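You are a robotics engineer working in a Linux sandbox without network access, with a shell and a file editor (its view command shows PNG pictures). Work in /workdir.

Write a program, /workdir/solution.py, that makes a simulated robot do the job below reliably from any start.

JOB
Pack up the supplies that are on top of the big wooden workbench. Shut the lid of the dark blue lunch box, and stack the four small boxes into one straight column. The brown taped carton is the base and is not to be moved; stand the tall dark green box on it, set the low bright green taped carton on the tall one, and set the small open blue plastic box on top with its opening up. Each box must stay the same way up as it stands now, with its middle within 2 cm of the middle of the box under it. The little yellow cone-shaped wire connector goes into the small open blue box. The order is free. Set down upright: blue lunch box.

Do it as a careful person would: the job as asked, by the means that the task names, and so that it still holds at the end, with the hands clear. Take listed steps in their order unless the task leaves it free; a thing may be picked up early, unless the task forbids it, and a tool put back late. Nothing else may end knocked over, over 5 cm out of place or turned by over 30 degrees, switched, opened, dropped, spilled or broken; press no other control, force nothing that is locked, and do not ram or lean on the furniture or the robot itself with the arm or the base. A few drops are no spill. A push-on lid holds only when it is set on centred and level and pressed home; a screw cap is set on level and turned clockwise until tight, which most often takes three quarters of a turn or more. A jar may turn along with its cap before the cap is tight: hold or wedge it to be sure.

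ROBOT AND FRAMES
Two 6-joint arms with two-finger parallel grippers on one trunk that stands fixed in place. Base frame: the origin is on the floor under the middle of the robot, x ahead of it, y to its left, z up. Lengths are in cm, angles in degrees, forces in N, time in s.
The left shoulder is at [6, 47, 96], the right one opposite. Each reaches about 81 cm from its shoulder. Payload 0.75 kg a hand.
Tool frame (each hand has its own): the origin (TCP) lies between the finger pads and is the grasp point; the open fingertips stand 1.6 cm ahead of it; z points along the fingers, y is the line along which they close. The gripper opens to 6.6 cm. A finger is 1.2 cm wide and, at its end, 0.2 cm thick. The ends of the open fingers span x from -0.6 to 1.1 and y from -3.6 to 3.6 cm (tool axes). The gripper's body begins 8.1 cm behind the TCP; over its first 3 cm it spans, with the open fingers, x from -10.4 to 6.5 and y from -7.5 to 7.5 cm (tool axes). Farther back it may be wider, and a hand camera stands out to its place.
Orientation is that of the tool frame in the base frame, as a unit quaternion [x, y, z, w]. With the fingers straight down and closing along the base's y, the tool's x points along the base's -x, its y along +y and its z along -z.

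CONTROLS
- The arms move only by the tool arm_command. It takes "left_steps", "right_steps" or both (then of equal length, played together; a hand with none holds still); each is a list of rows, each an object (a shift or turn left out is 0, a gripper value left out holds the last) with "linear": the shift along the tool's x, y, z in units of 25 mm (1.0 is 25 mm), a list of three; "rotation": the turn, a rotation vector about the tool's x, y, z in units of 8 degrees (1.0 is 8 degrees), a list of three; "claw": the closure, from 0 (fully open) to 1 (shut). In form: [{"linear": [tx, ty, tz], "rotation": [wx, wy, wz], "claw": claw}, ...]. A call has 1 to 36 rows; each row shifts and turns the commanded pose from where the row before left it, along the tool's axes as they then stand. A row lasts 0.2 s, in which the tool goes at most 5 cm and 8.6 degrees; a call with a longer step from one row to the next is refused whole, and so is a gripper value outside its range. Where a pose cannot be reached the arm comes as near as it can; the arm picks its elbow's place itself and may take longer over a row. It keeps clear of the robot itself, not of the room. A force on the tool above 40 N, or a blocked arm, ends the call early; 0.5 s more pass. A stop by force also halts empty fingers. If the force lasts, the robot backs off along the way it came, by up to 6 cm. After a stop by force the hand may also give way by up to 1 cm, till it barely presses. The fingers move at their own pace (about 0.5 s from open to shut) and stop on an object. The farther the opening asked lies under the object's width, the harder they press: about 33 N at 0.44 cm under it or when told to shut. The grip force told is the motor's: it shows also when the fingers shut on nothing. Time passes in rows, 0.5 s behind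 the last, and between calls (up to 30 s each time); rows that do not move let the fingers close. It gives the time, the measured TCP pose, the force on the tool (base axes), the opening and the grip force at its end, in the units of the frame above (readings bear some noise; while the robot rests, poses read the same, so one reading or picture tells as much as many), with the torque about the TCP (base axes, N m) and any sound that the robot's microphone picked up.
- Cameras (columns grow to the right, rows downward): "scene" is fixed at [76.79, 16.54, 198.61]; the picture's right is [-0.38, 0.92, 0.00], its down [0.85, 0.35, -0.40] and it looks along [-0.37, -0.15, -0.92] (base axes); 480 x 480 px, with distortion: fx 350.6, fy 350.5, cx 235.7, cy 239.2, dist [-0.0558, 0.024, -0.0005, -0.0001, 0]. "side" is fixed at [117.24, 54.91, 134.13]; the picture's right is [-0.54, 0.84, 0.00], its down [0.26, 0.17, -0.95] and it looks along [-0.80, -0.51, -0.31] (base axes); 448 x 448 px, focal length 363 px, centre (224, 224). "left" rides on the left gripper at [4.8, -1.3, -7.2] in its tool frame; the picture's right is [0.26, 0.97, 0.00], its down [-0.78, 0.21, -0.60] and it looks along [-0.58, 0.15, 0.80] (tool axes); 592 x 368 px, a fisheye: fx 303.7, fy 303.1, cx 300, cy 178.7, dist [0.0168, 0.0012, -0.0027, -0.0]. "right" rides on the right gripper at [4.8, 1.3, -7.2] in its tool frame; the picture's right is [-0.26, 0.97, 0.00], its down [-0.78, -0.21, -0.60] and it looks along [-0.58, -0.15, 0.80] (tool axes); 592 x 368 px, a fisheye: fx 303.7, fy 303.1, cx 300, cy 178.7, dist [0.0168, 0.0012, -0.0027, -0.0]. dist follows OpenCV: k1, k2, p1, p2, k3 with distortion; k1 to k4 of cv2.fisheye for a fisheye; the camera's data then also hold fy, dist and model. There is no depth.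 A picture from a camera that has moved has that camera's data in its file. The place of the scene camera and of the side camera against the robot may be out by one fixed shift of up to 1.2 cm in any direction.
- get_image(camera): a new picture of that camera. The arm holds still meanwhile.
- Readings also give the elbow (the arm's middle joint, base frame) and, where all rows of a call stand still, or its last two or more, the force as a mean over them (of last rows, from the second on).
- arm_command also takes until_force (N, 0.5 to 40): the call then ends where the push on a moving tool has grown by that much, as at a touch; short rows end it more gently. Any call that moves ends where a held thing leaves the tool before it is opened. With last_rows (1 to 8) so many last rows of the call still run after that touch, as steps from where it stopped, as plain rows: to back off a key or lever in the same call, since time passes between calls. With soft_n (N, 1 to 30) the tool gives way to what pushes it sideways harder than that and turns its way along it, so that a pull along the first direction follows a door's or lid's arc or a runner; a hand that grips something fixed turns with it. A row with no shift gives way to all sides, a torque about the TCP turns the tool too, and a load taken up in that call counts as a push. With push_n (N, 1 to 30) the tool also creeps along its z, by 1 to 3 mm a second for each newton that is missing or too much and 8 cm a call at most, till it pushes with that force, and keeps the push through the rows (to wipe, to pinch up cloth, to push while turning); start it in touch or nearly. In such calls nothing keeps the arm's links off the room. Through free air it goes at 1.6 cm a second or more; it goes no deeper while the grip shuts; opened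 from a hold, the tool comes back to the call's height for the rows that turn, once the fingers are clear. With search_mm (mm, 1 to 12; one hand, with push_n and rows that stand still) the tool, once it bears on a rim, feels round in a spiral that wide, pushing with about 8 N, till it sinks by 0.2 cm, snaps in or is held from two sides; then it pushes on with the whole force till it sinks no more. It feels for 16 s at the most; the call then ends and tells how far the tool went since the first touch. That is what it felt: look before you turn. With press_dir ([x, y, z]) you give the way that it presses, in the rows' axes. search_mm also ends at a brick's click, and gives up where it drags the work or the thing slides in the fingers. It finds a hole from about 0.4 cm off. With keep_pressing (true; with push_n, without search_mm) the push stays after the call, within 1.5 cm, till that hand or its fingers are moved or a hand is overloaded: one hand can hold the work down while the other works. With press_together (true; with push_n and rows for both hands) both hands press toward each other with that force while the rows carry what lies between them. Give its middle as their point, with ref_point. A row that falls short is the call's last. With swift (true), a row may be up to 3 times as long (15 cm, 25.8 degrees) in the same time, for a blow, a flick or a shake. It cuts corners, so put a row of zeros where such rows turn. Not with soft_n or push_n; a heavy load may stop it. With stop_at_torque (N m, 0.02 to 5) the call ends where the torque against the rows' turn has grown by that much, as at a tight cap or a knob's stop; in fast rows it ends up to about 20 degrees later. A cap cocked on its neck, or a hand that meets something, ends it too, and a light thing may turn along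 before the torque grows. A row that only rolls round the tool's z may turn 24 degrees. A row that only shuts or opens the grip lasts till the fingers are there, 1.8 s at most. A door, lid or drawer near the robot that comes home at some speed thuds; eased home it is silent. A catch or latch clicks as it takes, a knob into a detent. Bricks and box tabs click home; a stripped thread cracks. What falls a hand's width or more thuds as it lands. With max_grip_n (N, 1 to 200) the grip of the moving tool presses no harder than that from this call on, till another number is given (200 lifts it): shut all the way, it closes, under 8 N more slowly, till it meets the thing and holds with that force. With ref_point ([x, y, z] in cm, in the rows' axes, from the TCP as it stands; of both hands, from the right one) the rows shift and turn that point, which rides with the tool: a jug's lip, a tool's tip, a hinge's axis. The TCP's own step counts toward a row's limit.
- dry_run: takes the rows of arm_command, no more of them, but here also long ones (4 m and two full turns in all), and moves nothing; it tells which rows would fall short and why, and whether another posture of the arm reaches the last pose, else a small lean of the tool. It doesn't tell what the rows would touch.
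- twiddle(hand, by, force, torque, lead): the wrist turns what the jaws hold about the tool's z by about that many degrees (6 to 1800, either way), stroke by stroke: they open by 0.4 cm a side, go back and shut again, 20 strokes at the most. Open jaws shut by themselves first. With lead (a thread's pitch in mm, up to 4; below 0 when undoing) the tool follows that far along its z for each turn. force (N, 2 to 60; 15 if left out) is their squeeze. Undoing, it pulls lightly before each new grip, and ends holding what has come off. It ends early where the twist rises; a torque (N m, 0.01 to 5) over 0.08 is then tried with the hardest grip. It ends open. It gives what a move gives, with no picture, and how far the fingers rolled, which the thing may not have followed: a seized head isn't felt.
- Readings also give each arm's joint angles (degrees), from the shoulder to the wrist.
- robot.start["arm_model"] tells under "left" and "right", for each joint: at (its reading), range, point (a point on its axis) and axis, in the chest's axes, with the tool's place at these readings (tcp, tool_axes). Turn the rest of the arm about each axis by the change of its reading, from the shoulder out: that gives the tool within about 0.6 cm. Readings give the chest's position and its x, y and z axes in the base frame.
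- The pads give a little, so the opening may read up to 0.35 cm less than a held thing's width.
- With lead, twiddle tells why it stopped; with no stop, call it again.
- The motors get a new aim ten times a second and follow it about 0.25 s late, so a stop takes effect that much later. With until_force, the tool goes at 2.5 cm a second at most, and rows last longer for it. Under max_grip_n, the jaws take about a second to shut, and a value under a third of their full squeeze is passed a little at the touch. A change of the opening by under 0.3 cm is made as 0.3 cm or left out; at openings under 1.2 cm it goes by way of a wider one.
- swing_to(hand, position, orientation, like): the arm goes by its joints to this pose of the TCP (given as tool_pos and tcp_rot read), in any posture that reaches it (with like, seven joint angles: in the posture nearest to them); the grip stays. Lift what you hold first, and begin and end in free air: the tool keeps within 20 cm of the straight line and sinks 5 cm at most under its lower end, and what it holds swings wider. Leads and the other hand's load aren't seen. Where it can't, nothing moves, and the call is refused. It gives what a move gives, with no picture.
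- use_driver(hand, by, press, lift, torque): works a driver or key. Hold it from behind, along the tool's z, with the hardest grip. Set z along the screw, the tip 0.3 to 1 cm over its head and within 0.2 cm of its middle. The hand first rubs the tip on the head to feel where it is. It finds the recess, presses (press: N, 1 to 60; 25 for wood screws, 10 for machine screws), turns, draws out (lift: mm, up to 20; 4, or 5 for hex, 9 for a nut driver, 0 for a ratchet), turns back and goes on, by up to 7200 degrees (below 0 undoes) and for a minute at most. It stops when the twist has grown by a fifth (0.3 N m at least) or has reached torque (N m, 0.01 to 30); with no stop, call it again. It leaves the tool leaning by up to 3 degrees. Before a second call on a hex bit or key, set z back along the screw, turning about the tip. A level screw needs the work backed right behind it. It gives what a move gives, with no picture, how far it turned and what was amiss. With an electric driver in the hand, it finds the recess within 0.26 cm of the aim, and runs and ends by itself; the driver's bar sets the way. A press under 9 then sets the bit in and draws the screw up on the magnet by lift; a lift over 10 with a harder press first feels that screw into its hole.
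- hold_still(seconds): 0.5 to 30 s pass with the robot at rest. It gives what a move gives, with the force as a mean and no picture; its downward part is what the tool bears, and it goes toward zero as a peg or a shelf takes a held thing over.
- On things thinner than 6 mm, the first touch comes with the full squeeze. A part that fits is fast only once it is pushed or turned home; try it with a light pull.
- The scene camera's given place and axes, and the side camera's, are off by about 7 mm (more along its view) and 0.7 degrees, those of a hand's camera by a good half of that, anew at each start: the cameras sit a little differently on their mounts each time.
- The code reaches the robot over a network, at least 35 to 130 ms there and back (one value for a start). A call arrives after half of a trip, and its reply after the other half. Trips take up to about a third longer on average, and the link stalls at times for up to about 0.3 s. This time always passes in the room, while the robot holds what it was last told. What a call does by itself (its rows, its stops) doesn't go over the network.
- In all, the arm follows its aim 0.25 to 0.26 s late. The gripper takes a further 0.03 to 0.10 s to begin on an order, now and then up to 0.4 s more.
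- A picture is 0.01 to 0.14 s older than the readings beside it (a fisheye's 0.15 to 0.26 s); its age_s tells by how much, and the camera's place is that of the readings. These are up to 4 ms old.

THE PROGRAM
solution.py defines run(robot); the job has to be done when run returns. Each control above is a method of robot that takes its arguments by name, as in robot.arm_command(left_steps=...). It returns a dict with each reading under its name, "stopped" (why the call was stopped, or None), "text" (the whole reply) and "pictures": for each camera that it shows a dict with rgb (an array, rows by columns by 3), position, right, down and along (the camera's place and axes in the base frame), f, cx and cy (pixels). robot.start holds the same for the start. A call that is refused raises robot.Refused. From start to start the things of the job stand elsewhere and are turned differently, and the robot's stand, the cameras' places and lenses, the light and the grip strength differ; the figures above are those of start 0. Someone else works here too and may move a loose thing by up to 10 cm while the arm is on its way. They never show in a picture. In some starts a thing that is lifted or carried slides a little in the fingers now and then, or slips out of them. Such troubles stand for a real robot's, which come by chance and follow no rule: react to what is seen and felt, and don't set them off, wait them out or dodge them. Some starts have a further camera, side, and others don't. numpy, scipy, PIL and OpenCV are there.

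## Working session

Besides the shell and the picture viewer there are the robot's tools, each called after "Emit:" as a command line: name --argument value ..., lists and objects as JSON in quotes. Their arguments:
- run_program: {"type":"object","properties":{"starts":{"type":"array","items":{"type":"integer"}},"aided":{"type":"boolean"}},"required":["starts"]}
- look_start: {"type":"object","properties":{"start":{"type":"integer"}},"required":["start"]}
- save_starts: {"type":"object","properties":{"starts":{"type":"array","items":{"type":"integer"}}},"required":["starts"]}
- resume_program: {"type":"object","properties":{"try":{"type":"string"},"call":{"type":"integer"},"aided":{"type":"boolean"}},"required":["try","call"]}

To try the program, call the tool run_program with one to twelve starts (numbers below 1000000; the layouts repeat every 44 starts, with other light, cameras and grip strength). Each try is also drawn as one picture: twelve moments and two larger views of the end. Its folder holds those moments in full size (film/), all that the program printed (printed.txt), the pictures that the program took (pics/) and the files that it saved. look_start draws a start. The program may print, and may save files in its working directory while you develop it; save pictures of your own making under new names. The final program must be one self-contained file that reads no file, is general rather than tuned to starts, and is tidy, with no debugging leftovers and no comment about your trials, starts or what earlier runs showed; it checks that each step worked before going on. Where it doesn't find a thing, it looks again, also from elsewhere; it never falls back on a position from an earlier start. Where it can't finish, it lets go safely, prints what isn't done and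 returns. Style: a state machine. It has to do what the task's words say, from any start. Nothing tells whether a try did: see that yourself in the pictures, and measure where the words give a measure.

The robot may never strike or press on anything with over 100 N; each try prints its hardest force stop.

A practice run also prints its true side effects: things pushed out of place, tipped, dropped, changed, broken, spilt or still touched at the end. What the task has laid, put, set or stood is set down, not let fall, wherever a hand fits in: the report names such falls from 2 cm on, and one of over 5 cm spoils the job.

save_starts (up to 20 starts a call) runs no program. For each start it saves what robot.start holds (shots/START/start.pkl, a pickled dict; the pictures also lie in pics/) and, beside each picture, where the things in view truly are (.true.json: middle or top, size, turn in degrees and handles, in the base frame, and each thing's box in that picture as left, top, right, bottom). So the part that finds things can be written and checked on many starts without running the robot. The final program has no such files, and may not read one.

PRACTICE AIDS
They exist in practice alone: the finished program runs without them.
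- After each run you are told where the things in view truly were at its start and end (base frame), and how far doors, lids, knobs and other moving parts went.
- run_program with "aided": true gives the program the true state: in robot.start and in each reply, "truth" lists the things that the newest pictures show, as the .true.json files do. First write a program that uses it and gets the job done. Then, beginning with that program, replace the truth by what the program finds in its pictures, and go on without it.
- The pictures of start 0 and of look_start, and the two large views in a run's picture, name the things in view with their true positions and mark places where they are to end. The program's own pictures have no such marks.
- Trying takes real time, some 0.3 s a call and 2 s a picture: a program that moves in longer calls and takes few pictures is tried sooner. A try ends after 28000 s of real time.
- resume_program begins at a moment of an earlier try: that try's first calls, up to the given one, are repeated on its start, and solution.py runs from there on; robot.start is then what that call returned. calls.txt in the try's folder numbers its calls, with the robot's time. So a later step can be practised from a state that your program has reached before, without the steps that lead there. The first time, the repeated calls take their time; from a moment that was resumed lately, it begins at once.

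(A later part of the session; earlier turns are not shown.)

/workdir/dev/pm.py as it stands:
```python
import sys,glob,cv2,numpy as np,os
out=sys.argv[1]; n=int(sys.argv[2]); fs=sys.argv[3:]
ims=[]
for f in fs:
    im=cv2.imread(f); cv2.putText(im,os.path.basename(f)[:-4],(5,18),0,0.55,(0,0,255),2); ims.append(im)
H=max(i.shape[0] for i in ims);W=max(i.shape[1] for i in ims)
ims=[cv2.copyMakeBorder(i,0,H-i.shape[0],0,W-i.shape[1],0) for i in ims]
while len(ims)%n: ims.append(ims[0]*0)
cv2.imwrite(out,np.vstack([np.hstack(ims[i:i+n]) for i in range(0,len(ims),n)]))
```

Emit:
run_program --starts '[132,133,134,135,136,137,138,139,140,141,142,143]'

```text
start 132: the program ran to its end; ended at 696 s after 404 calls; force stops 0; side effects: none; picture: runs/038_start132/film.png
truly, at the start (base frame, cm): lunch box lid middle [42.8, -39.0, 101.0], turned to 105.0 degrees (shut 0.0, open 105.0); screw box middle [49.0, -18.6, 97.5], turned 0.0 degrees; box of cabinet screws middle [64.9, -6.8, 93.0], turned -127.0 degrees; box of brads middle [66.4, 12.7, 92.0], turned 0.0 degrees; wall box middle [60.7, 43.8, 93.5], turned 0.0 degrees; wire connector middle [62.1, 24.6, 91.2], turned 125.0 degrees
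truly, at the end (base frame, cm): lunch box lid middle [54.1, -39.0, 96.7], turned to -0.0 degrees (shut 0.0, open 105.0); screw box middle [64.8, -7.1, 103.5], turned 51.0 degrees; box of cabinet screws middle [64.9, -6.8, 93.0], turned -127.0 degrees; box of brads middle [64.9, -7.1, 113.0], turned -143.0 degrees; wall box middle [65.2, -7.5, 118.5], turned 35.0 degrees; wire connector middle [66.0, -6.4, 116.6], turned 110.0 degrees; lunch box middle [53.8, -39.0, 92.2], turned 90.0 degrees
truly, parts that move: lunch box lid turns from 0 (shut) to 105 (open) degrees: 105 at the start, -0 to 105 on the way, -0 at the end; heat gun switch turns from 0 (shut) to 50 (open) degrees: -0 at the start, -0 to -0 on the way, -0 at the end
PICK: the wire connector does not show in front of the fingers
The job is done.

start 133: the program ran to its end; ended at 464 s after 256 calls; force stops 0; side effects: none; picture: runs/038_start133/film.png
truly, at the start (base frame, cm): lunch box lid middle [42.8, -39.0, 101.0], turned to 105.0 degrees (shut 0.0, open 105.0); screw box middle [64.2, -8.0, 97.5], turned 0.0 degrees; box of cabinet screws middle [51.0, 1.8, 93.0], turned 46.0 degrees; box of brads middle [50.3, 21.8, 92.0], turned 0.0 degrees; wall box middle [55.3, 29.2, 93.5], turned 0.0 degrees; wire connector middle [65.2, 20.6, 91.2], turned 71.0 degrees; lunch box middle [54.0, -39.0, 92.1], turned 90.0 degrees
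truly, at the end (base frame, cm): lunch box lid middle [54.2, -39.0, 96.7], turned to -0.0 degrees (shut 0.0, open 105.0); screw box middle [50.9, 1.6, 103.4], turned 62.0 degrees; box of cabinet screws middle [51.0, 1.8, 93.0], turned 46.0 degrees; box of brads middle [50.8, 1.8, 112.9], turned -74.0 degrees; wall box middle [50.8, 1.9, 118.4], turned -57.0 degrees; wire connector middle [50.8, 1.1, 115.9], turned -92.0 degrees; lunch box middle [53.9, -39.0, 92.2], turned 90.0 degrees
truly, parts that move: lunch box lid turns from 0 (shut) to 105 (open) degrees: 105 at the start, -0 to 105 on the way, -0 at the end; hanging cleat first screw slides from 0 (shut) to 18 (open) mm: 0 at the start, 0 to 0 on the way, 0 at the end; hanging cleat second screw slides from 0 (shut) to 18 (open) mm: 0 at the start, 0 to 0 on the way, 0 at the end; voltage pen power button slides from 0 (shut) to 3 (open) mm: -0 at the start, -0 to -0 on the way, -0 at the end; heat gun switch turns from 0 (shut) to 50 (open) degrees: -0 at the start, -0 to -0 on the way, -0 at the end
The job is done.

start 134: the program ran to its end; ended at 489 s after 249 calls; force stops 1, the hardest at 40 N; side effects: none; picture: runs/038_start134/film.png
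truly, at the start (base frame, cm): lunch box lid middle [42.8, -39.0, 101.0], turned to 105.0 degrees (shut 0.0, open 105.0); screw box middle [64.0, -22.9, 97.5], turned 0.0 degrees; box of cabinet screws middle [50.0, 2.3, 93.0], turned -33.0 degrees; box of brads middle [61.4, 16.5, 92.0], turned 0.0 degrees; wall box middle [64.9, 39.6, 93.5], turned 0.0 degrees; wire connector middle [62.4, 31.1, 91.2], turned -78.0 degrees
truly, at the end (base frame, cm): lunch box lid middle [54.3, -39.0, 96.7], turned to -0.0 degrees (shut 0.0, open 105.0); screw box middle [49.7, 2.5, 103.5], turned 12.0 degrees; box of cabinet screws middle [50.0, 2.3, 93.0], turned -33.0 degrees; box of brads middle [50.1, 2.9, 113.0], turned -41.0 degrees; wall box middle [50.5, 3.4, 118.5], turned -41.0 degrees; wire connector middle [49.8, 2.9, 116.6], turned 17.0 degrees; lunch box middle [54.0, -39.0, 92.2], turned 90.0 degrees
truly, parts that move: lunch box lid turns from 0 (shut) to 105 (open) degrees: 105 at the start, -0 to 105 on the way, -0 at the end; hanging cleat first screw slides from 0 (shut) to 18 (open) mm: 0 at the start, 0 to 0 on the way, 0 at the end; hanging cleat second screw slides from 0 (shut) to 18 (open) mm: 0 at the start, 0 to 0 on the way, 0 at the end; heat gun switch turns from 0 (shut) to 50 (open) degrees: -0 at the start, -0 to -0 on the way, -0 at the end
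The job is done.

start 135: the program ran to its end; ended at 473 s after 294 calls; force stops 1, the hardest at 40 N; side effects: none; picture: runs/038_start135/film.png
truly, at the start (base frame, cm): lunch box lid middle [42.8, -39.0, 101.0], turned to 105.0 degrees (shut 0.0, open 105.0); screw box middle [64.8, -17.7, 97.5], turned 0.0 degrees; box of cabinet screws middle [58.1, -1.7, 93.0], turned -125.0 degrees; box of brads middle [65.8, 16.8, 92.0], turned 0.0 degrees; wall box middle [57.3, 30.6, 93.5], turned 0.0 degrees; wire connector middle [46.9, 12.1, 91.2], turned -42.0 degrees
truly, at the end (base frame, cm): lunch box lid middle [54.3, -39.0, 96.7], turned to -0.0 degrees (shut 0.0, open 105.0); screw box middle [57.9, -1.8, 103.5], turned 56.0 degrees; box of cabinet screws middle [58.1, -1.7, 93.0], turned -125.0 degrees; box of brads middle [58.0, -1.6, 113.0], turned -42.0 degrees; wall box middle [58.2, -1.6, 118.5], turned -41.0 degrees; wire connector middle [59.0, -3.3, 116.6], turned 123.0 degrees; lunch box middle [54.0, -39.0, 92.2], turned 90.0 degrees
truly, parts that move: lunch box lid turns from 0 (shut) to 105 (open) degrees: 105 at the start, -0 to 105 on the way, -0 at the end; hanging cleat first screw slides from 0 (shut) to 18 (open) mm: 0 at the start, 0 to 0 on the way, 0 at the end; hanging cleat second screw slides from 0 (shut) to 18 (open) mm: 0 at the start, 0 to 0 on the way, 0 at the end; voltage pen power button slides from 0 (shut) to 3 (open) mm: -0 at the start, -0 to -0 on the way, -0 at the end
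The job is done.

start 136: the program ran to its end; ended at 881 s after 482 calls; force stops 0; side effects: none; picture: runs/038_start136/film.png
truly, at the start (base frame, cm): lunch box lid middle [42.8, -39.0, 101.0], turned to 105.0 degrees (shut 0.0, open 105.0); screw box middle [63.9, -10.2, 97.5], turned 0.0 degrees; box of cabinet screws middle [52.0, -11.8, 93.0], turned -118.0 degrees; box of brads middle [60.8, 7.6, 92.0], turned 0.0 degrees; wall box middle [66.8, 34.6, 93.5], turned 0.0 degrees; wire connector middle [65.2, 20.4, 91.2], turned 21.0 degrees
truly, at the end (base frame, cm): lunch box lid middle [54.1, -39.0, 96.7], turned to -0.0 degrees (shut 0.0, open 105.0); screw box middle [52.0, -11.7, 103.5], turned 61.0 degrees; box of cabinet screws middle [52.0, -11.8, 93.0], turned -118.0 degrees; box of brads middle [51.9, -11.6, 113.0], turned 60.0 degrees; wall box middle [52.2, -11.8, 118.5], turned 60.0 degrees; wire connector middle [52.6, -11.8, 116.0], turned 14.0 degrees; lunch box middle [53.9, -39.0, 92.2], turned 90.0 degrees
truly, parts that move: lunch box lid turns from 0 (shut) to 105 (open) degrees: 105 at the start, -0 to 105 on the way, -0 at the end; hanging cleat first screw slides from 0 (shut) to 18 (open) mm: 0 at the start, 0 to 0 on the way, 0 at the end; hanging cleat second screw slides from 0 (shut) to 18 (open) mm: 0 at the start, 0 to 0 on the way, 0 at the end; voltage pen power button slides from 0 (shut) to 3 (open) mm: -0 at the start, -0 to -0 on the way, -0 at the end; heat gun switch turns from 0 (shut) to 50 (open) degrees: -0 at the start, -0 to -0 on the way, -0 at the end
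PICK: the bright green carton does not show in front of the fingers
PULL: the bright green carton did not follow the finger
The job is done.

start 137: the program ran to its end; ended at 691 s after 372 calls; force stops 0; side effects: none; picture: runs/038_start137/film.png
truly, at the start (base frame, cm): lunch box lid middle [47.8, -34.0, 101.0], turned to 105.0 degrees (shut 0.0, open 105.0); screw box middle [58.5, -3.6, 97.5], turned 0.0 degrees; box of cabinet screws middle [57.4, 7.9, 93.0], turned 112.0 degrees; box of brads middle [69.3, 9.7, 92.0], turned 0.0 degrees; wall box middle [66.7, 42.8, 93.5], turned 0.0 degrees; wire connector middle [58.8, 26.2, 91.2], turned 49.0 degrees; lunch box middle [59.0, -34.0, 92.1], turned 90.0 degrees
truly, at the end (base frame, cm): lunch box lid middle [59.5, -34.0, 96.7], turned to -0.0 degrees (shut 0.0, open 105.0); screw box middle [57.8, 7.6, 103.5], turned 44.0 degrees; box of cabinet screws middle [57.4, 7.9, 93.0], turned 112.0 degrees; box of brads middle [57.8, 7.7, 113.0], turned -9.0 degrees; wall box middle [57.9, 7.8, 118.5], turned -24.0 degrees; wire connector middle [58.8, 7.3, 116.6], turned 78.0 degrees
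truly, parts that move: lunch box lid turns from 0 (shut) to 105 (open) degrees: 105 at the start, -0 to 105 on the way, -0 at the end; hanging cleat first screw slides from 0 (shut) to 18 (open) mm: 0 at the start, 0 to 0 on the way, 0 at the end; hanging cleat second screw slides from 0 (shut) to 18 (open) mm: 0 at the start, 0 to 0 on the way, 0 at the end; voltage pen power button slides from 0 (shut) to 3 (open) mm: -0 at the start, -0 to -0 on the way, -0 at the end
The job is done.

start 138: the program ran to its end; ended at 775 s after 404 calls; force stops 0; side effects: none; picture: runs/038_start138/film.png
truly, at the start (base frame, cm): lunch box lid middle [42.8, -49.0, 101.0], turned to 105.0 degrees (shut 0.0, open 105.0); screw box middle [48.3, -26.8, 97.5], turned 0.0 degrees; box of cabinet screws middle [61.7, -14.1, 93.0], turned -121.0 degrees; box of brads middle [59.5, -1.6, 92.0], turned 0.0 degrees; wall box middle [57.8, 29.9, 93.5], turned 0.0 degrees; wire connector middle [51.0, 10.0, 91.2], turned 176.0 degrees
truly, at the end (base frame, cm): lunch box lid middle [54.4, -49.0, 96.7], turned to -0.0 degrees (shut 0.0, open 105.0); screw box middle [61.8, -14.2, 103.5], turned 60.0 degrees; box of cabinet screws middle [61.7, -14.1, 93.0], turned -121.0 degrees; box of brads middle [61.5, -14.0, 113.0], turned -143.0 degrees; wall box middle [61.1, -13.7, 118.5], turned -142.0 degrees; wire connector middle [60.6, -14.6, 116.6], turned -49.0 degrees; lunch box middle [54.1, -49.0, 92.2], turned 90.0 degrees
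truly, parts that move: lunch box lid turns from 0 (shut) to 105 (open) degrees: 105 at the start, -0 to 105 on the way, -0 at the end; hanging cleat second screw slides from 0 (shut) to 18 (open) mm: 0 at the start, 0 to 0 on the way, 0 at the end; voltage pen power button slides from 0 (shut) to 3 (open) mm: -0 at the start, -0 to -0 on the way, -0 at the end; heat gun switch turns from 0 (shut) to 50 (open) degrees: -0 at the start, -0 to -0 on the way, -0 at the end
PICK: the bright green carton does not show in front of the fingers
The job is done.

start 139: the program ran to its end; ended at 444 s after 245 calls; force stops 0; side effects: none; picture: runs/038_start139/film.png
truly, at the start (base frame, cm): lunch box lid middle [42.8, -39.0, 101.0], turned to 105.0 degrees (shut 0.0, open 105.0); screw box middle [62.2, -20.8, 97.5], turned 0.0 degrees; box of cabinet screws middle [59.4, -1.7, 93.0], turned -163.0 degrees; box of brads middle [48.4, 15.1, 92.0], turned 0.0 degrees; wall box middle [59.1, 39.7, 93.5], turned 0.0 degrees; wire connector middle [59.3, 18.3, 91.2], turned -75.0 degrees; lunch box middle [54.0, -39.0, 92.1], turned 90.0 degrees
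truly, at the end (base frame, cm): lunch box lid middle [54.3, -39.0, 96.7], turned to -0.0 degrees (shut 0.0, open 105.0); screw box middle [59.4, -1.9, 103.5], turned 24.0 degrees; box of cabinet screws middle [59.4, -1.7, 93.0], turned -163.0 degrees; box of brads middle [59.7, -1.5, 113.0], turned -43.0 degrees; wall box middle [59.5, -1.5, 118.5], turned -43.0 degrees; wire connector middle [61.3, -1.8, 116.6], turned -153.0 degrees; lunch box middle [54.1, -39.0, 92.2], turned 90.0 degrees
truly, parts that move: lunch box lid turns from 0 (shut) to 105 (open) degrees: 105 at the start, -0 to 105 on the way, -0 at the end; hanging cleat first screw slides from 0 (shut) to 18 (open) mm: 0 at the start, 0 to 0 on the way, 0 at the end; hanging cleat second screw slides from 0 (shut) to 18 (open) mm: 0 at the start, 0 to 0 on the way, 0 at the end; heat gun switch turns from 0 (shut) to 50 (open) degrees: -0 at the start, -0 to -0 on the way, -0 at the end
The job is done.

start 140: the program ran to its end; ended at 636 s after 296 calls; force stops 0; side effects: none; picture: runs/038_start140/film.png
truly, at the start (base frame, cm): lunch box lid middle [42.8, -34.0, 101.0], turned to 105.0 degrees (shut 0.0, open 105.0); screw box middle [53.3, -18.7, 97.5], turned 0.0 degrees; box of cabinet screws middle [50.5, -3.8, 93.0], turned -51.0 degrees; box of brads middle [55.1, 12.5, 92.0], turned 0.0 degrees; wall box middle [65.5, 44.8, 93.5], turned 0.0 degrees; wire connector middle [62.2, 22.6, 91.2], turned -86.0 degrees; lunch box middle [54.0, -34.0, 92.1], turned 90.0 degrees
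truly, at the end (base frame, cm): lunch box lid middle [54.3, -34.0, 96.7], turned to -0.0 degrees (shut 0.0, open 105.0); screw box middle [50.6, -3.4, 103.5], turned 91.0 degrees; box of cabinet screws middle [50.6, -3.7, 93.0], turned -51.0 degrees; box of brads middle [50.6, -3.3, 113.0], turned -52.0 degrees; wall box middle [51.1, -2.8, 118.5], turned -51.0 degrees; wire connector middle [50.6, -2.8, 116.6], turned -164.0 degrees; lunch box middle [54.0, -34.0, 92.2], turned 90.0 degrees
truly, parts that move: lunch box lid turns from 0 (shut) to 105 (open) degrees: 105 at the start, -0 to 105 on the way, -0 at the end; hanging cleat second screw slides from 0 (shut) to 18 (open) mm: 0 at the start, 0 to 0 on the way, 0 at the end; heat gun switch turns from 0 (shut) to 50 (open) degrees: -0 at the start, -0 to -0 on the way, -0 at the end; hanging cleat first screw slides from 0 (shut) to 18 (open) mm: 0 at the start, 0 to 0 on the way, 0 at the end
PICK: the wire connector does not show in front of the fingers
STACK: the bright green carton does not show where it should be
The job is done.

start 141: the program ran to its end; ended at 520 s after 288 calls; force stops 2, the hardest at 40 N; side effects: none; picture: runs/038_start141/film.png
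truly, at the start (base frame, cm): lunch box lid middle [42.8, -39.0, 101.0], turned to 105.0 degrees (shut 0.0, open 105.0); screw box middle [52.0, -7.9, 97.5], turned 0.0 degrees; box of cabinet screws middle [62.1, 0.7, 93.0], turned -95.0 degrees; box of brads middle [49.6, 13.7, 92.0], turned 0.0 degrees; wall box middle [66.7, 36.5, 93.5], turned 0.0 degrees; wire connector middle [59.4, 19.4, 91.2], turned -47.0 degrees; lunch box middle [54.0, -39.0, 92.1], turned 90.0 degrees
truly, at the end (base frame, cm): lunch box lid middle [54.3, -39.0, 96.7], turned to -0.0 degrees (shut 0.0, open 105.0); screw box middle [62.2, 0.6, 103.5], turned 54.0 degrees; box of cabinet screws middle [62.1, 0.7, 93.0], turned -95.0 degrees; box of brads middle [62.5, 1.1, 113.0], turned -42.0 degrees; wall box middle [62.5, 1.2, 118.5], turned -41.0 degrees; wire connector middle [63.3, 0.5, 116.6], turned 44.0 degrees; lunch box middle [54.0, -39.0, 92.2], turned 90.0 degrees
truly, parts that move: lunch box lid turns from 0 (shut) to 105 (open) degrees: 105 at the start, -0 to 105 on the way, -0 at the end; hanging cleat first screw slides from 0 (shut) to 18 (open) mm: 0 at the start, 0 to 0 on the way, 0 at the end; hanging cleat second screw slides from 0 (shut) to 18 (open) mm: 0 at the start, 0 to 0 on the way, 0 at the end; heat gun switch turns from 0 (shut) to 50 (open) degrees: -0 at the start, -0 to -0 on the way, -0 at the end
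The job is done.

start 142: the program ran to its end; ended at 604 s after 382 calls; force stops 1, the hardest at 40 N; side effects: none; picture: runs/038_start142/film.png
truly, at the start (base frame, cm): lunch box lid middle [47.8, -34.0, 101.0], turned to 105.0 degrees (shut 0.0, open 105.0); screw box middle [62.6, -18.0, 97.5], turned 0.0 degrees; box of cabinet screws middle [62.2, 2.0, 93.0], turned -46.0 degrees; box of brads middle [62.7, 18.9, 92.0], turned 0.0 degrees; wall box middle [69.1, 45.7, 93.5], turned 0.0 degrees; wire connector middle [57.3, 36.7, 91.2], turned -49.0 degrees; lunch box middle [59.0, -34.0, 92.1], turned 90.0 degrees
truly, at the end (base frame, cm): lunch box lid middle [59.2, -34.0, 96.7], turned to -0.0 degrees (shut 0.0, open 105.0); screw box middle [62.0, 1.8, 103.5], turned 52.0 degrees; box of cabinet screws middle [62.2, 2.0, 93.0], turned -46.0 degrees; box of brads middle [61.9, 2.2, 113.0], turned -38.0 degrees; wall box middle [61.8, 2.2, 118.5], turned -38.0 degrees; wire connector middle [62.7, 1.4, 116.6], turned 78.0 degrees; lunch box middle [58.9, -34.0, 92.2], turned 90.0 degrees
truly, parts that move: lunch box lid turns from 0 (shut) to 105 (open) degrees: 105 at the start, -0 to 105 on the way, -0 at the end; hanging cleat first screw slides from 0 (shut) to 18 (open) mm: 0 at the start, 0 to 0 on the way, 0 at the end; hanging cleat second screw slides from 0 (shut) to 18 (open) mm: 0 at the start, 0 to 0 on the way, 0 at the end; heat gun switch turns from 0 (shut) to 50 (open) degrees: -0 at the start, -0 to -0 on the way, -0 at the end
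PICK: the bright green carton does not show in front of the fingers
The job is done.

start 143: the program ran to its end; ended at 387 s after 186 calls; force stops 0; side effects: wall box is still touched; picture: runs/038_start143/film.png
truly, at the start (base frame, cm): lunch box lid middle [47.8, -34.0, 101.0], turned to 105.0 degrees (shut 0.0, open 105.0); screw box middle [55.2, -10.0, 97.5], turned 0.0 degrees; box of cabinet screws middle [57.9, 9.9, 93.0], turned 53.0 degrees; box of brads middle [64.0, 23.2, 92.0], turned 0.0 degrees; wall box middle [58.0, 52.9, 93.5], turned 0.0 degrees; wire connector middle [53.6, 26.4, 91.2], turned -80.0 degrees; lunch box middle [59.0, -34.0, 92.1], turned 90.0 degrees
truly, at the end (base frame, cm): lunch box lid middle [59.1, -34.0, 96.7], turned to -0.0 degrees (shut 0.0, open 105.0); screw box middle [55.2, -10.0, 97.5], turned 0.0 degrees; box of cabinet screws middle [57.9, 9.9, 93.0], turned 53.0 degrees; box of brads middle [64.0, 23.2, 92.0], turned 0.0 degrees; wall box middle [30.4, 52.2, 121.4], turned -77.0 degrees; wire connector middle [31.2, 52.3, 119.6], turned 50.0 degrees; lunch box middle [58.8, -34.0, 92.1], turned 90.0 degrees
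truly, parts that move: lunch box lid turns from 0 (shut) to 105 (open) degrees: 105 at the start, -0 to 105 on the way, -0 at the end; hanging cleat second screw slides from 0 (shut) to 18 (open) mm: 0 at the start, 0 to 0 on the way, 0 at the end
STOW: the open blue box is not where it was
SEARCH: the open blue box is not to be found
SEARCH: the open blue box is not to be found
SEARCH: the open blue box is not to be found
Not done: the open blue box was not found; the wire connector was not found; the tall dark green box is not on the column; the bright green carton is not on the column; the open blue box is not on the column; the wire connector is not in the open box
```

View /workdir/runs/038_start143/film.png

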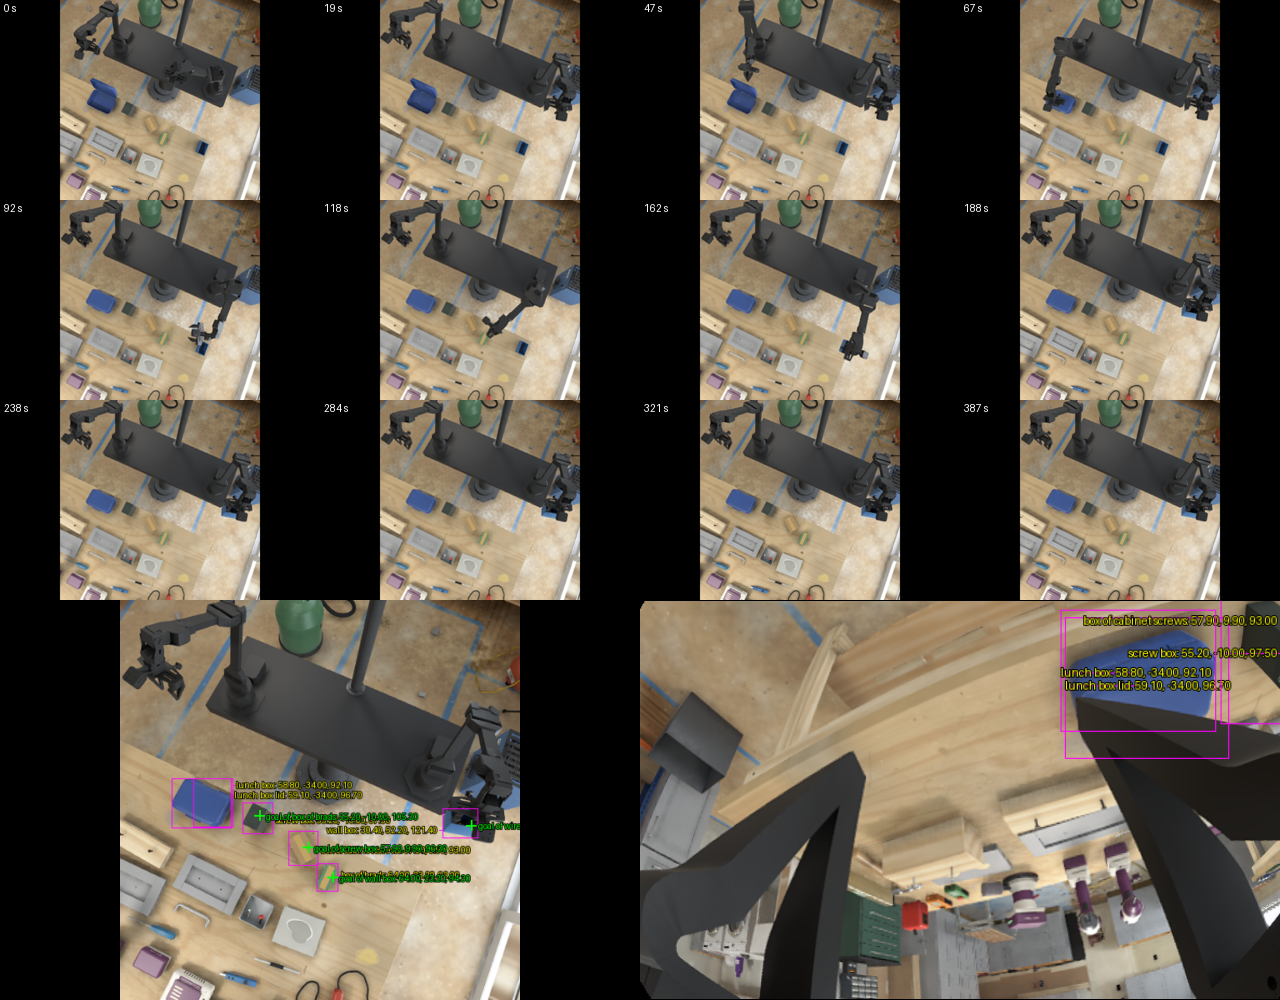

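```bash
cd /workdir/runs/038_start143; cut -c1-220 calls.txt | sed -n 25,100p; ls pics | grep png | tr '\n' ' '
```

```text
25 60.7 s swing_to
26 61.7 s arm_command
27 64.4 s arm_command
28 66.3 s arm_command
29 67.2 s swing_to
30 68.0 s swing_to
31 68.9 s swing_to
32 69.8 s swing_to
33 70.7 s swing_to
34 71.5 s swing_to
35 72.4 s swing_to
36 75.4 s arm_command
37 76.3 s swing_to
38 77.3 s arm_command
39 78.2 s swing_to
40 79.2 s swing_to
41 83.1 s arm_command
42 83.2 s get_image
43 86.0 s arm_command
44 91.7 s arm_command
45 91.9 s get_image
46 94.3 s arm_command
47 97.8 s arm_command
48 98.7 s swing_to
49 99.6 s swing_to
50 100.7 s arm_command
51 100.8 s get_image
52 104.3 s arm_command
53 104.4 s get_image
54 108.7 s arm_command
55 111.8 s arm_command
56 114.6 s arm_command
57 115.6 s swing_to
58 116.4 s swing_to
59 117.3 s swing_to
60 118.2 s swing_to
61 119.1 s swing_to
62 120.0 s swing_to
63 120.9 s swing_to
64 121.8 s swing_to
65 122.7 s swing_to
66 123.6 s swing_to
67 124.5 s swing_to
68 125.4 s swing_to
69 133.3 s arm_command
70 136.2 s arm_command
71 137.1 s swing_to
72 138.0 s swing_to
73 138.9 s swing_to
74 139.9 s arm_command
75 140.1 s get_image
76 142.2 s swing_to
77 143.0 s swing_to
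78 143.9 s swing_to
79 145.8 s arm_command
80 146.0 s get_image
81 149.2 s arm_command
82 149.3 s get_image
83 153.8 s arm_command
84 155.6 s arm_command
85 157.2 s arm_command
86 158.5 s arm_command
87 162.3 s arm_command
88 168.2 s arm_command
89 169.1 s swing_to
90 170.0 s swing_to
91 171.0 s swing_to
92 171.9 s swing_to
93 175.9 s arm_command
94 176.1 s get_image
95 180.2 s arm_command
96 180.4 s get_image
97 185.1 s arm_command
98 185.3 s get_image
99 187.6 s get_image
100 189.1 s get_image
000_left.png 000_right.png 000_scene.png 000_side.png 013_scene.png 017_left.png 023_right.png 029_scene.png 054_scene.png 058_left.png 065_left.png 068_left.png 094_left.png 100_left.png 102_left.png 117_left.png 120_left.png 122_scene.png 123_scene.png 124_side.png 127_left.png 132_right.png 137_left.png 142_right.png 146_left.png 151_right.png 153_scene.png 154_scene.png 155_side.png 158_left.png 163_right.png 169_left.png 174_right.png 178_left.png 185_right.png 188_scene.png 189_scene.png 190_side.png 193_left.png 200_right.png 204_left.png 208_right.png 213_left.png 220_right.png 
```

```bash
cd /workdir/runs/038_start143; python3 ../../dev/pm.py ../../dev/a.png 2 pics/094_left.png pics/100_left.png pics/102_left.png pics/117_left.png pics/120_left.png pics/127_left.png; for n in 094 100 102 117 120; do cat pics/${n}_left.json | cut -c1-170; echo; done; ls film; sed -n 1,3p calls.txt
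```

```text
{"position": [58.06, 47.91, 111.23], "right": [-0.9621, -0.2503, -0.1086], "down": [-0.2689, 0.8023, 0.5329], "along": [-0.0463, 0.5419, -0.8392], "f": 303.7, "cx": 300.0

{"position": [58.21, 48.59, 107.81], "right": [-0.9599, -0.2641, -0.0933], "down": [-0.2685, 0.7728, 0.5751], "along": [-0.0799, 0.5771, -0.8127], "f": 303.7, "cx": 300.0

{"position": [58.2, 48.48, 106.46], "right": [-0.9578, -0.275, -0.0836], "down": [-0.2714, 0.7692, 0.5786], "along": [-0.0948, 0.5768, -0.8114], "f": 303.7, "cx": 300.0, 

{"position": [46.66, 51.98, 110.78], "right": [-0.3292, 0.9428, -0.0521], "down": [0.6482, 0.2657, 0.7136], "along": [0.6867, 0.2012, -0.6986], "f": 303.7, "cx": 300.0, "

{"position": [41.95, 50.99, 107.31], "right": [-0.3129, 0.9491, -0.0364], "down": [0.6709, 0.248, 0.6988], "along": [0.6723, 0.1942, -0.7143], "f": 303.7, "cx": 300.0, "c

00_0s.png
01_19s.png
02_47s.png
03_67s.png
04_92s.png
05_118s.png
06_162s.png
07_188s.png
08_238s.png
09_284s.png
10_321s.png
11_387s.png
1 0.9 s swing_to
2 3.1 s arm_command
3 4.0 s swing_to
```

View /workdir/dev/a.png

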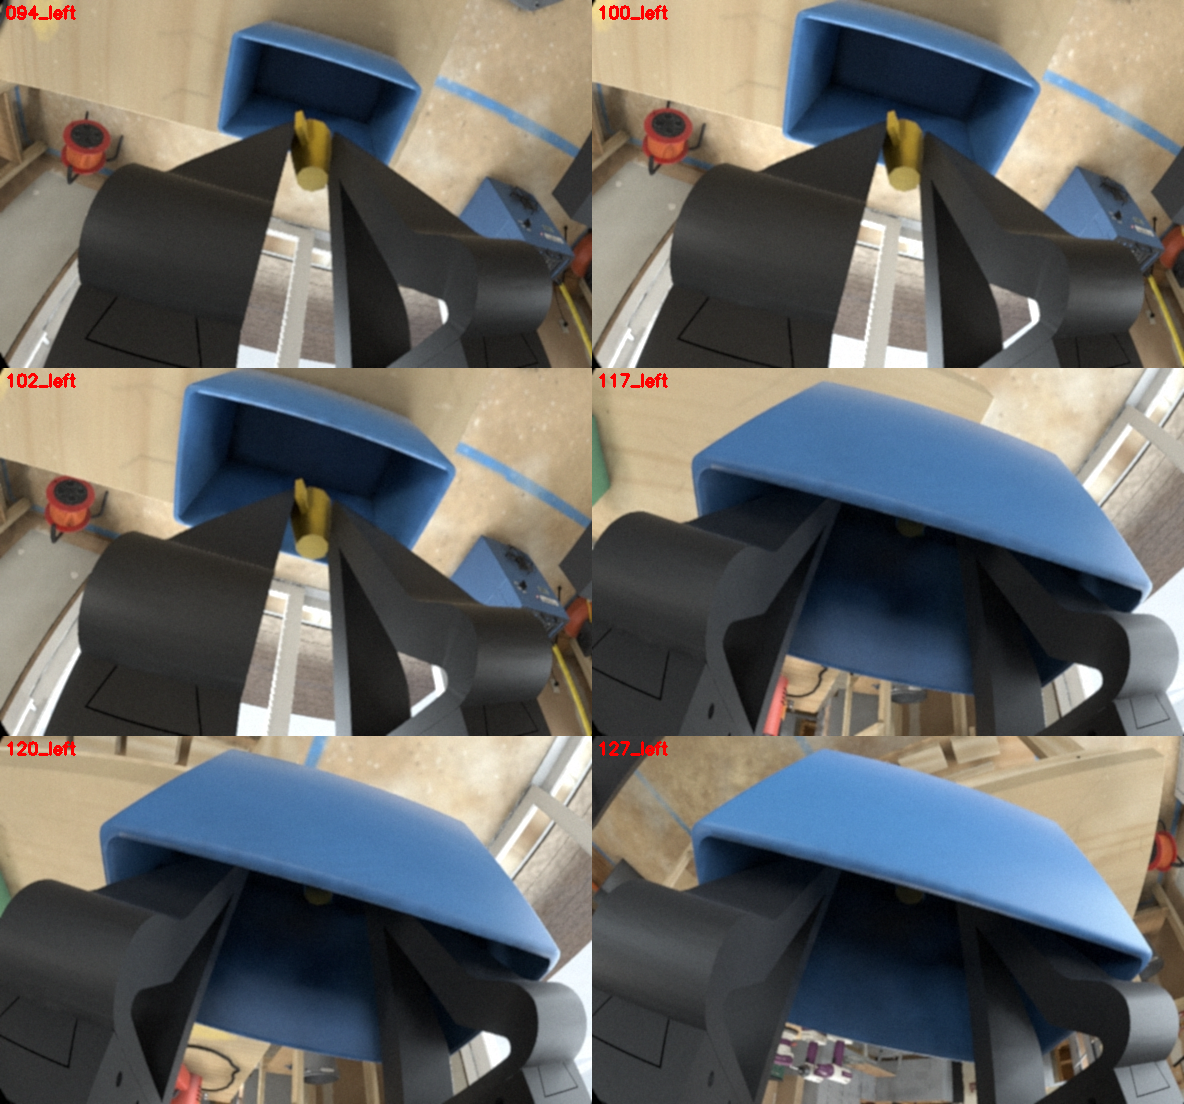

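```bash
cd /workdir; cat > solution.py <<'E'
def run(robot):
    s = robot.start
    print('\n'.join(l for l in s['text'].split('\n') if not l.startswith(('right', 'chest', 'truth')))[:900])
    for c in ('left', 'side'):
        o = robot.get_image(camera=c)
        print([(t['name'], t['centre'], t.get('yaw'), t.get('tilt')) for t in o.get('truth', []) if t['name'] in ('wall box', 'wire connector')])
E
```

```text
(no output)
```

Emit:
resume_program --try "runs/038_start143" --call 83 --aided true

```text
start 143: the program ran to its end; ended at 154 s after 2 calls; force stops 0; side effects: yellow nut is still touched; wall box is still touched; picture: runs/039_start143/film.png
truly, at the start (base frame, cm): lunch box lid middle [47.8, -34.0, 101.0], turned to 105.0 degrees (shut 0.0, open 105.0); screw box middle [55.2, -10.0, 97.5], turned 0.0 degrees; box of cabinet screws middle [57.9, 9.9, 93.0], turned 53.0 degrees; box of brads middle [64.0, 23.2, 92.0], turned 0.0 degrees; wall box middle [58.0, 52.9, 93.5], turned 0.0 degrees; wire connector middle [53.6, 26.4, 91.2], turned -80.0 degrees; lunch box middle [59.0, -34.0, 92.1], turned 90.0 degrees
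truly, at the end (base frame, cm): lunch box lid middle [59.1, -34.0, 96.7], turned to -0.0 degrees (shut 0.0, open 105.0); screw box middle [55.2, -10.0, 97.5], turned 0.0 degrees; box of cabinet screws middle [57.9, 9.9, 93.0], turned 53.0 degrees; box of brads middle [64.0, 23.2, 92.0], turned 0.0 degrees; wall box middle [58.0, 53.0, 93.5], turned -1.0 degrees; wire connector middle [58.2, 53.2, 92.0], turned 124.0 degrees; drywall patch middle [87.0, 22.0, 90.6], turned -85.0 degrees
truly, parts that move: lunch box lid turns from 0 (shut) to 105 (open) degrees: 105 at the start, -0 to 105 on the way, -0 at the end
time_s: 153.8
left_tool_pos: [58.17, 53.41, 92.68]
left_tcp_rot: [0.71, -0.703, 0.028, -0.029]
left_ft_force: [9.3, 0.7, 16.5]
left_mean force: [8.71, 0.81, 16.35]
left_moment: [-0.41, 1.29, -0.09]
left_gripper_width: 1.29
left_finger_force: 9.8
left_joint angles: [-7.2, 33.3, 0.0, 66.7, 0.5, 75.4, 83.3]
left_elbow: [27.3, 49.72, 117.8]
left joints allow a turn about the tool's z of: [250.0, -90.0]
[('wall box', [58.0, 53.0, 93.5], -1.0, 0), ('wire connector', [58.2, 53.2, 92.0], 124.0, 5)]
[('wall box', [58.0, 53.0, 93.5], -1.0, 0), ('wire connector', [58.2, 53.2, 92.0], 124.0, 5)]
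```

Emit:
resume_program --try "runs/038_start143" --call 85 --aided true

```text
start 143: the program ran to its end; ended at 158 s after 2 calls; force stops 0; side effects: yellow nut is still touched; wall box is still touched; picture: runs/040_start143/film.png
truly, at the start (base frame, cm): lunch box lid middle [47.8, -34.0, 101.0], turned to 105.0 degrees (shut 0.0, open 105.0); screw box middle [55.2, -10.0, 97.5], turned 0.0 degrees; box of cabinet screws middle [57.9, 9.9, 93.0], turned 53.0 degrees; box of brads middle [64.0, 23.2, 92.0], turned 0.0 degrees; wall box middle [58.0, 52.9, 93.5], turned 0.0 degrees; wire connector middle [53.6, 26.4, 91.2], turned -80.0 degrees; lunch box middle [59.0, -34.0, 92.1], turned 90.0 degrees
truly, at the end (base frame, cm): lunch box lid middle [59.1, -34.0, 96.7], turned to -0.0 degrees (shut 0.0, open 105.0); screw box middle [55.2, -10.0, 97.5], turned 0.0 degrees; box of cabinet screws middle [57.9, 9.9, 93.0], turned 53.0 degrees; box of brads middle [64.0, 23.2, 92.0], turned 0.0 degrees; wall box middle [58.1, 53.0, 93.5], turned 0.0 degrees; wire connector middle [58.4, 53.3, 92.0], turned 125.0 degrees; drywall patch middle [87.0, 22.0, 90.6], turned -85.0 degrees
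truly, parts that move: lunch box lid turns from 0 (shut) to 105 (open) degrees: 105 at the start, -0 to 105 on the way, -0 at the end
time_s: 157.2
left_tool_pos: [58.32, 53.5, 92.73]
left_tcp_rot: [0.715, -0.698, 0.033, -0.034]
left_ft_force: [-6.5, -2.5, 13.5]
left_mean force: [4.43, -0.89, 18.04]
left_moment: [0.57, 0.05, 0.06]
left_gripper_width: 1.29
left_finger_force: 9.8
left_joint angles: [-7.3, 33.0, 0.0, 67.2, 0.6, 74.4, 83.9]
left_elbow: [27.2, 49.72, 117.9]
left joints allow a turn about the tool's z of: [250.0, -90.0]
[('wall box', [58.1, 53.0, 93.5], 0.0, 0), ('wire connector', [58.4, 53.3, 92.0], 125.0, 5)]
[('wall box', [58.1, 53.0, 93.5], 0.0, 0), ('wire connector', [58.4, 53.3, 92.0], 125.0, 5)]
```

Emit:
resume_program --try "runs/038_start143" --call 86 --aided true

```text
start 143: the program ran to its end; ended at 159 s after 2 calls; force stops 0; side effects: wall box is still touched; picture: runs/041_start143/film.png
truly, at the start (base frame, cm): lunch box lid middle [47.8, -34.0, 101.0], turned to 105.0 degrees (shut 0.0, open 105.0); screw box middle [55.2, -10.0, 97.5], turned 0.0 degrees; box of cabinet screws middle [57.9, 9.9, 93.0], turned 53.0 degrees; box of brads middle [64.0, 23.2, 92.0], turned 0.0 degrees; wall box middle [58.0, 52.9, 93.5], turned 0.0 degrees; wire connector middle [53.6, 26.4, 91.2], turned -80.0 degrees; lunch box middle [59.0, -34.0, 92.1], turned 90.0 degrees
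truly, at the end (base frame, cm): lunch box lid middle [59.1, -34.0, 96.7], turned to -0.0 degrees (shut 0.0, open 105.0); screw box middle [55.2, -10.0, 97.5], turned 0.0 degrees; box of cabinet screws middle [57.9, 9.9, 93.0], turned 53.0 degrees; box of brads middle [64.0, 23.2, 92.0], turned 0.0 degrees; wall box middle [57.5, 53.0, 93.5], turned -1.0 degrees; wire connector middle [58.2, 53.3, 91.6], turned 122.0 degrees; drywall patch middle [87.0, 22.0, 90.6], turned -85.0 degrees
truly, parts that move: lunch box lid turns from 0 (shut) to 105 (open) degrees: 105 at the start, -0 to 105 on the way, -0 at the end
time_s: 158.5
left_tool_pos: [58.37, 53.48, 92.8]
left_tcp_rot: [0.713, -0.699, 0.034, -0.034]
left_ft_force: [-1.6, -1.8, 14.6]
left_mean force: [-2.48, -1.77, 14.48]
left_moment: [0.45, 0.87, -0.02]
left_gripper_width: 2.55
left_finger_force: 0.0
left_joint angles: [-7.3, 33.0, 0.0, 67.1, 0.6, 74.4, 83.6]
left_elbow: [27.2, 49.72, 117.9]
left joints allow a turn about the tool's z of: [250.0, -90.0]
[('wall box', [57.5, 53.0, 93.5], -1.0, 0), ('wire connector', [58.2, 53.3, 91.6], 122.0, 0)]
[('wall box', [57.5, 53.0, 93.5], -1.0, 0), ('wire connector', [58.2, 53.3, 91.6], 122.0, 0)]
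```

Emit:
resume_program --try "runs/038_start143" --call 87 --aided true

```text
start 143: the program ran to its end; ended at 163 s after 2 calls; force stops 0; side effects: wall box was dropped, not set down; picture: runs/042_start143/film.png
truly, at the start (base frame, cm): lunch box lid middle [47.8, -34.0, 101.0], turned to 105.0 degrees (shut 0.0, open 105.0); screw box middle [55.2, -10.0, 97.5], turned 0.0 degrees; box of cabinet screws middle [57.9, 9.9, 93.0], turned 53.0 degrees; box of brads middle [64.0, 23.2, 92.0], turned 0.0 degrees; wall box middle [58.0, 52.9, 93.5], turned 0.0 degrees; wire connector middle [53.6, 26.4, 91.2], turned -80.0 degrees; lunch box middle [59.0, -34.0, 92.1], turned 90.0 degrees
truly, at the end (base frame, cm): lunch box lid middle [59.1, -34.0, 96.7], turned to -0.0 degrees (shut 0.0, open 105.0); screw box middle [55.2, -10.0, 97.5], turned 0.0 degrees; box of cabinet screws middle [57.9, 9.9, 93.0], turned 53.0 degrees; box of brads middle [64.0, 23.2, 92.0], turned 0.0 degrees; wall box middle [56.3, 53.1, 100.8], turned 0.0 degrees; wire connector middle [57.0, 53.3, 98.9], turned 123.0 degrees; drywall patch middle [87.0, 22.0, 90.6], turned -85.0 degrees
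truly, parts that move: lunch box lid turns from 0 (shut) to 105 (open) degrees: 105 at the start, -0 to 105 on the way, -0 at the end
time_s: 162.3
left_tool_pos: [57.18, 53.49, 100.13]
left_tcp_rot: [0.715, -0.698, 0.034, -0.031]
left_ft_force: [2.2, -0.9, -7.9]
left_mean force: [1.79, -0.7, -8.02]
left_moment: [0.09, -0.35, 0.02]
left_gripper_width: 2.58
left_finger_force: 0.0
left_joint angles: [-7.6, 29.1, 0.0, 59.5, 0.9, 86.2, 83.7]
left_elbow: [25.6, 49.62, 119.3]
left joints allow a turn about the tool's z of: [250.0, -90.0]
[('wall box', [56.3, 53.1, 100.8], 0.0, 0), ('wire connector', [57.0, 53.3, 98.9], 123.0, 0)]
[('wall box', [56.3, 53.1, 100.8], 0.0, 0), ('wire connector', [57.0, 53.3, 98.9], 123.0, 0)]
```

```bash
cd /workdir; cp dev/final_v1.py solution.py; ls -d runs/* | tail -5
```

```text
runs/038_start143
runs/039_start143
runs/040_start143
runs/041_start143
runs/042_start143
```

```bash
cd /workdir; cat > solution.py <<'E'
def run(robot):
    R = {"linear": [0, 0, 0]}
    def show(tag, o):
        t = [(t['name'][:4], t['centre'], t.get('yaw'), t.get('tilt')) for t in robot.get_image(camera='left').get('truth', []) if t['name'] in ('wall box', 'wire connector')]
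        print(tag, o['left_tool_pos'], o['left_gripper_width'], o['left_finger_force'], o['stopped'], t)
    for i in range(7):
        o = robot.arm_command(left_steps=[{"claw": 0.0}, R, R, R], max_grip_n=5); show('open', o)
        o = robot.arm_command(left_steps=[{"claw": 1 - 2.0 / 6.6}, R])
        o = robot.arm_command(left_steps=[{"linear": [0, 0, -0.12]}] * 2 + [R, R])
E
```

```text
(no output)
```

Emit:
resume_program --try "runs/038_start143" --call 86 --aided true

```text
start 143: the program ran to its end; ended at 231 s after 28 calls; force stops 0; side effects: none; picture: runs/043_start143/film.png
truly, at the start (base frame, cm): lunch box lid middle [47.8, -34.0, 101.0], turned to 105.0 degrees (shut 0.0, open 105.0); screw box middle [55.2, -10.0, 97.5], turned 0.0 degrees; box of cabinet screws middle [57.9, 9.9, 93.0], turned 53.0 degrees; box of brads middle [64.0, 23.2, 92.0], turned 0.0 degrees; wall box middle [58.0, 52.9, 93.5], turned 0.0 degrees; wire connector middle [53.6, 26.4, 91.2], turned -80.0 degrees; lunch box middle [59.0, -34.0, 92.1], turned 90.0 degrees
truly, at the end (base frame, cm): lunch box lid middle [59.1, -34.0, 96.7], turned to -0.0 degrees (shut 0.0, open 105.0); screw box middle [55.2, -10.0, 97.5], turned 0.0 degrees; box of cabinet screws middle [57.9, 9.9, 93.0], turned 53.0 degrees; box of brads middle [64.0, 23.2, 92.0], turned 0.0 degrees; wall box middle [57.5, 53.1, 93.5], turned 0.0 degrees; wire connector middle [57.3, 53.4, 91.6], turned 122.0 degrees; drywall patch middle [87.0, 22.0, 90.6], turned -85.0 degrees
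truly, parts that move: lunch box lid turns from 0 (shut) to 105 (open) degrees: 105 at the start, -0 to 105 on the way, -0 at the end
open [58.36, 53.5, 92.81] 2.74 0.0 None [('wall', [57.4, 53.0, 93.5], 0.0, 0), ('wire', [58.1, 53.3, 91.6], 122.0, 0)]
open [58.3, 53.55, 92.83] 3.38 0.1 None [('wall', [57.7, 53.1, 93.5], 0.0, 0), ('wire', [58.0, 53.3, 91.6], 121.0, 0)]
open [58.13, 53.5, 92.83] 3.61 0.1 None [('wall', [57.7, 53.1, 93.5], 0.0, 0), ('wire', [57.7, 53.3, 91.6], 121.0, 0)]
open [57.76, 53.49, 92.86] 3.8 0.0 None [('wall', [57.7, 53.2, 93.8], 1.0, 3), ('wire', [57.2, 53.5, 91.8], 123.0, 3)]
open [57.79, 53.52, 93.21] 3.95 0.1 None [('wall', [57.6, 53.1, 93.5], 1.0, 0), ('wire', [57.3, 53.4, 91.6], 122.0, 0)]
open [57.74, 53.52, 93.68] 4.22 0.3 None [('wall', [57.6, 53.1, 93.5], 1.0, 0), ('wire', [57.3, 53.4, 91.6], 122.0, 0)]
open [57.72, 53.55, 94.11] 4.48 0.1 None [('wall', [57.6, 53.1, 93.6], 1.0, 0), ('wire', [57.3, 53.5, 91.7], 123.0, 0)]
```

```bash
cd /workdir; cp dev/final_v1.py solution.py; cat runs/043*/printed.txt
```

```text
open [58.36, 53.5, 92.81] 2.74 0.0 None [('wall', [57.4, 53.0, 93.5], 0.0, 0), ('wire', [58.1, 53.3, 91.6], 122.0, 0)]
open [58.3, 53.55, 92.83] 3.38 0.1 None [('wall', [57.7, 53.1, 93.5], 0.0, 0), ('wire', [58.0, 53.3, 91.6], 121.0, 0)]
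open [58.13, 53.5, 92.83] 3.61 0.1 None [('wall', [57.7, 53.1, 93.5], 0.0, 0), ('wire', [57.7, 53.3, 91.6], 121.0, 0)]
open [57.76, 53.49, 92.86] 3.8 0.0 None [('wall', [57.7, 53.2, 93.8], 1.0, 3), ('wire', [57.2, 53.5, 91.8], 123.0, 3)]
open [57.79, 53.52, 93.21] 3.95 0.1 None [('wall', [57.6, 53.1, 93.5], 1.0, 0), ('wire', [57.3, 53.4, 91.6], 122.0, 0)]
open [57.74, 53.52, 93.68] 4.22 0.3 None [('wall', [57.6, 53.1, 93.5], 1.0, 0), ('wire', [57.3, 53.4, 91.6], 122.0, 0)]
open [57.72, 53.55, 94.11] 4.48 0.1 None [('wall', [57.6, 53.1, 93.6], 1.0, 0), ('wire', [57.3, 53.5, 91.7], 123.0, 0)]
```

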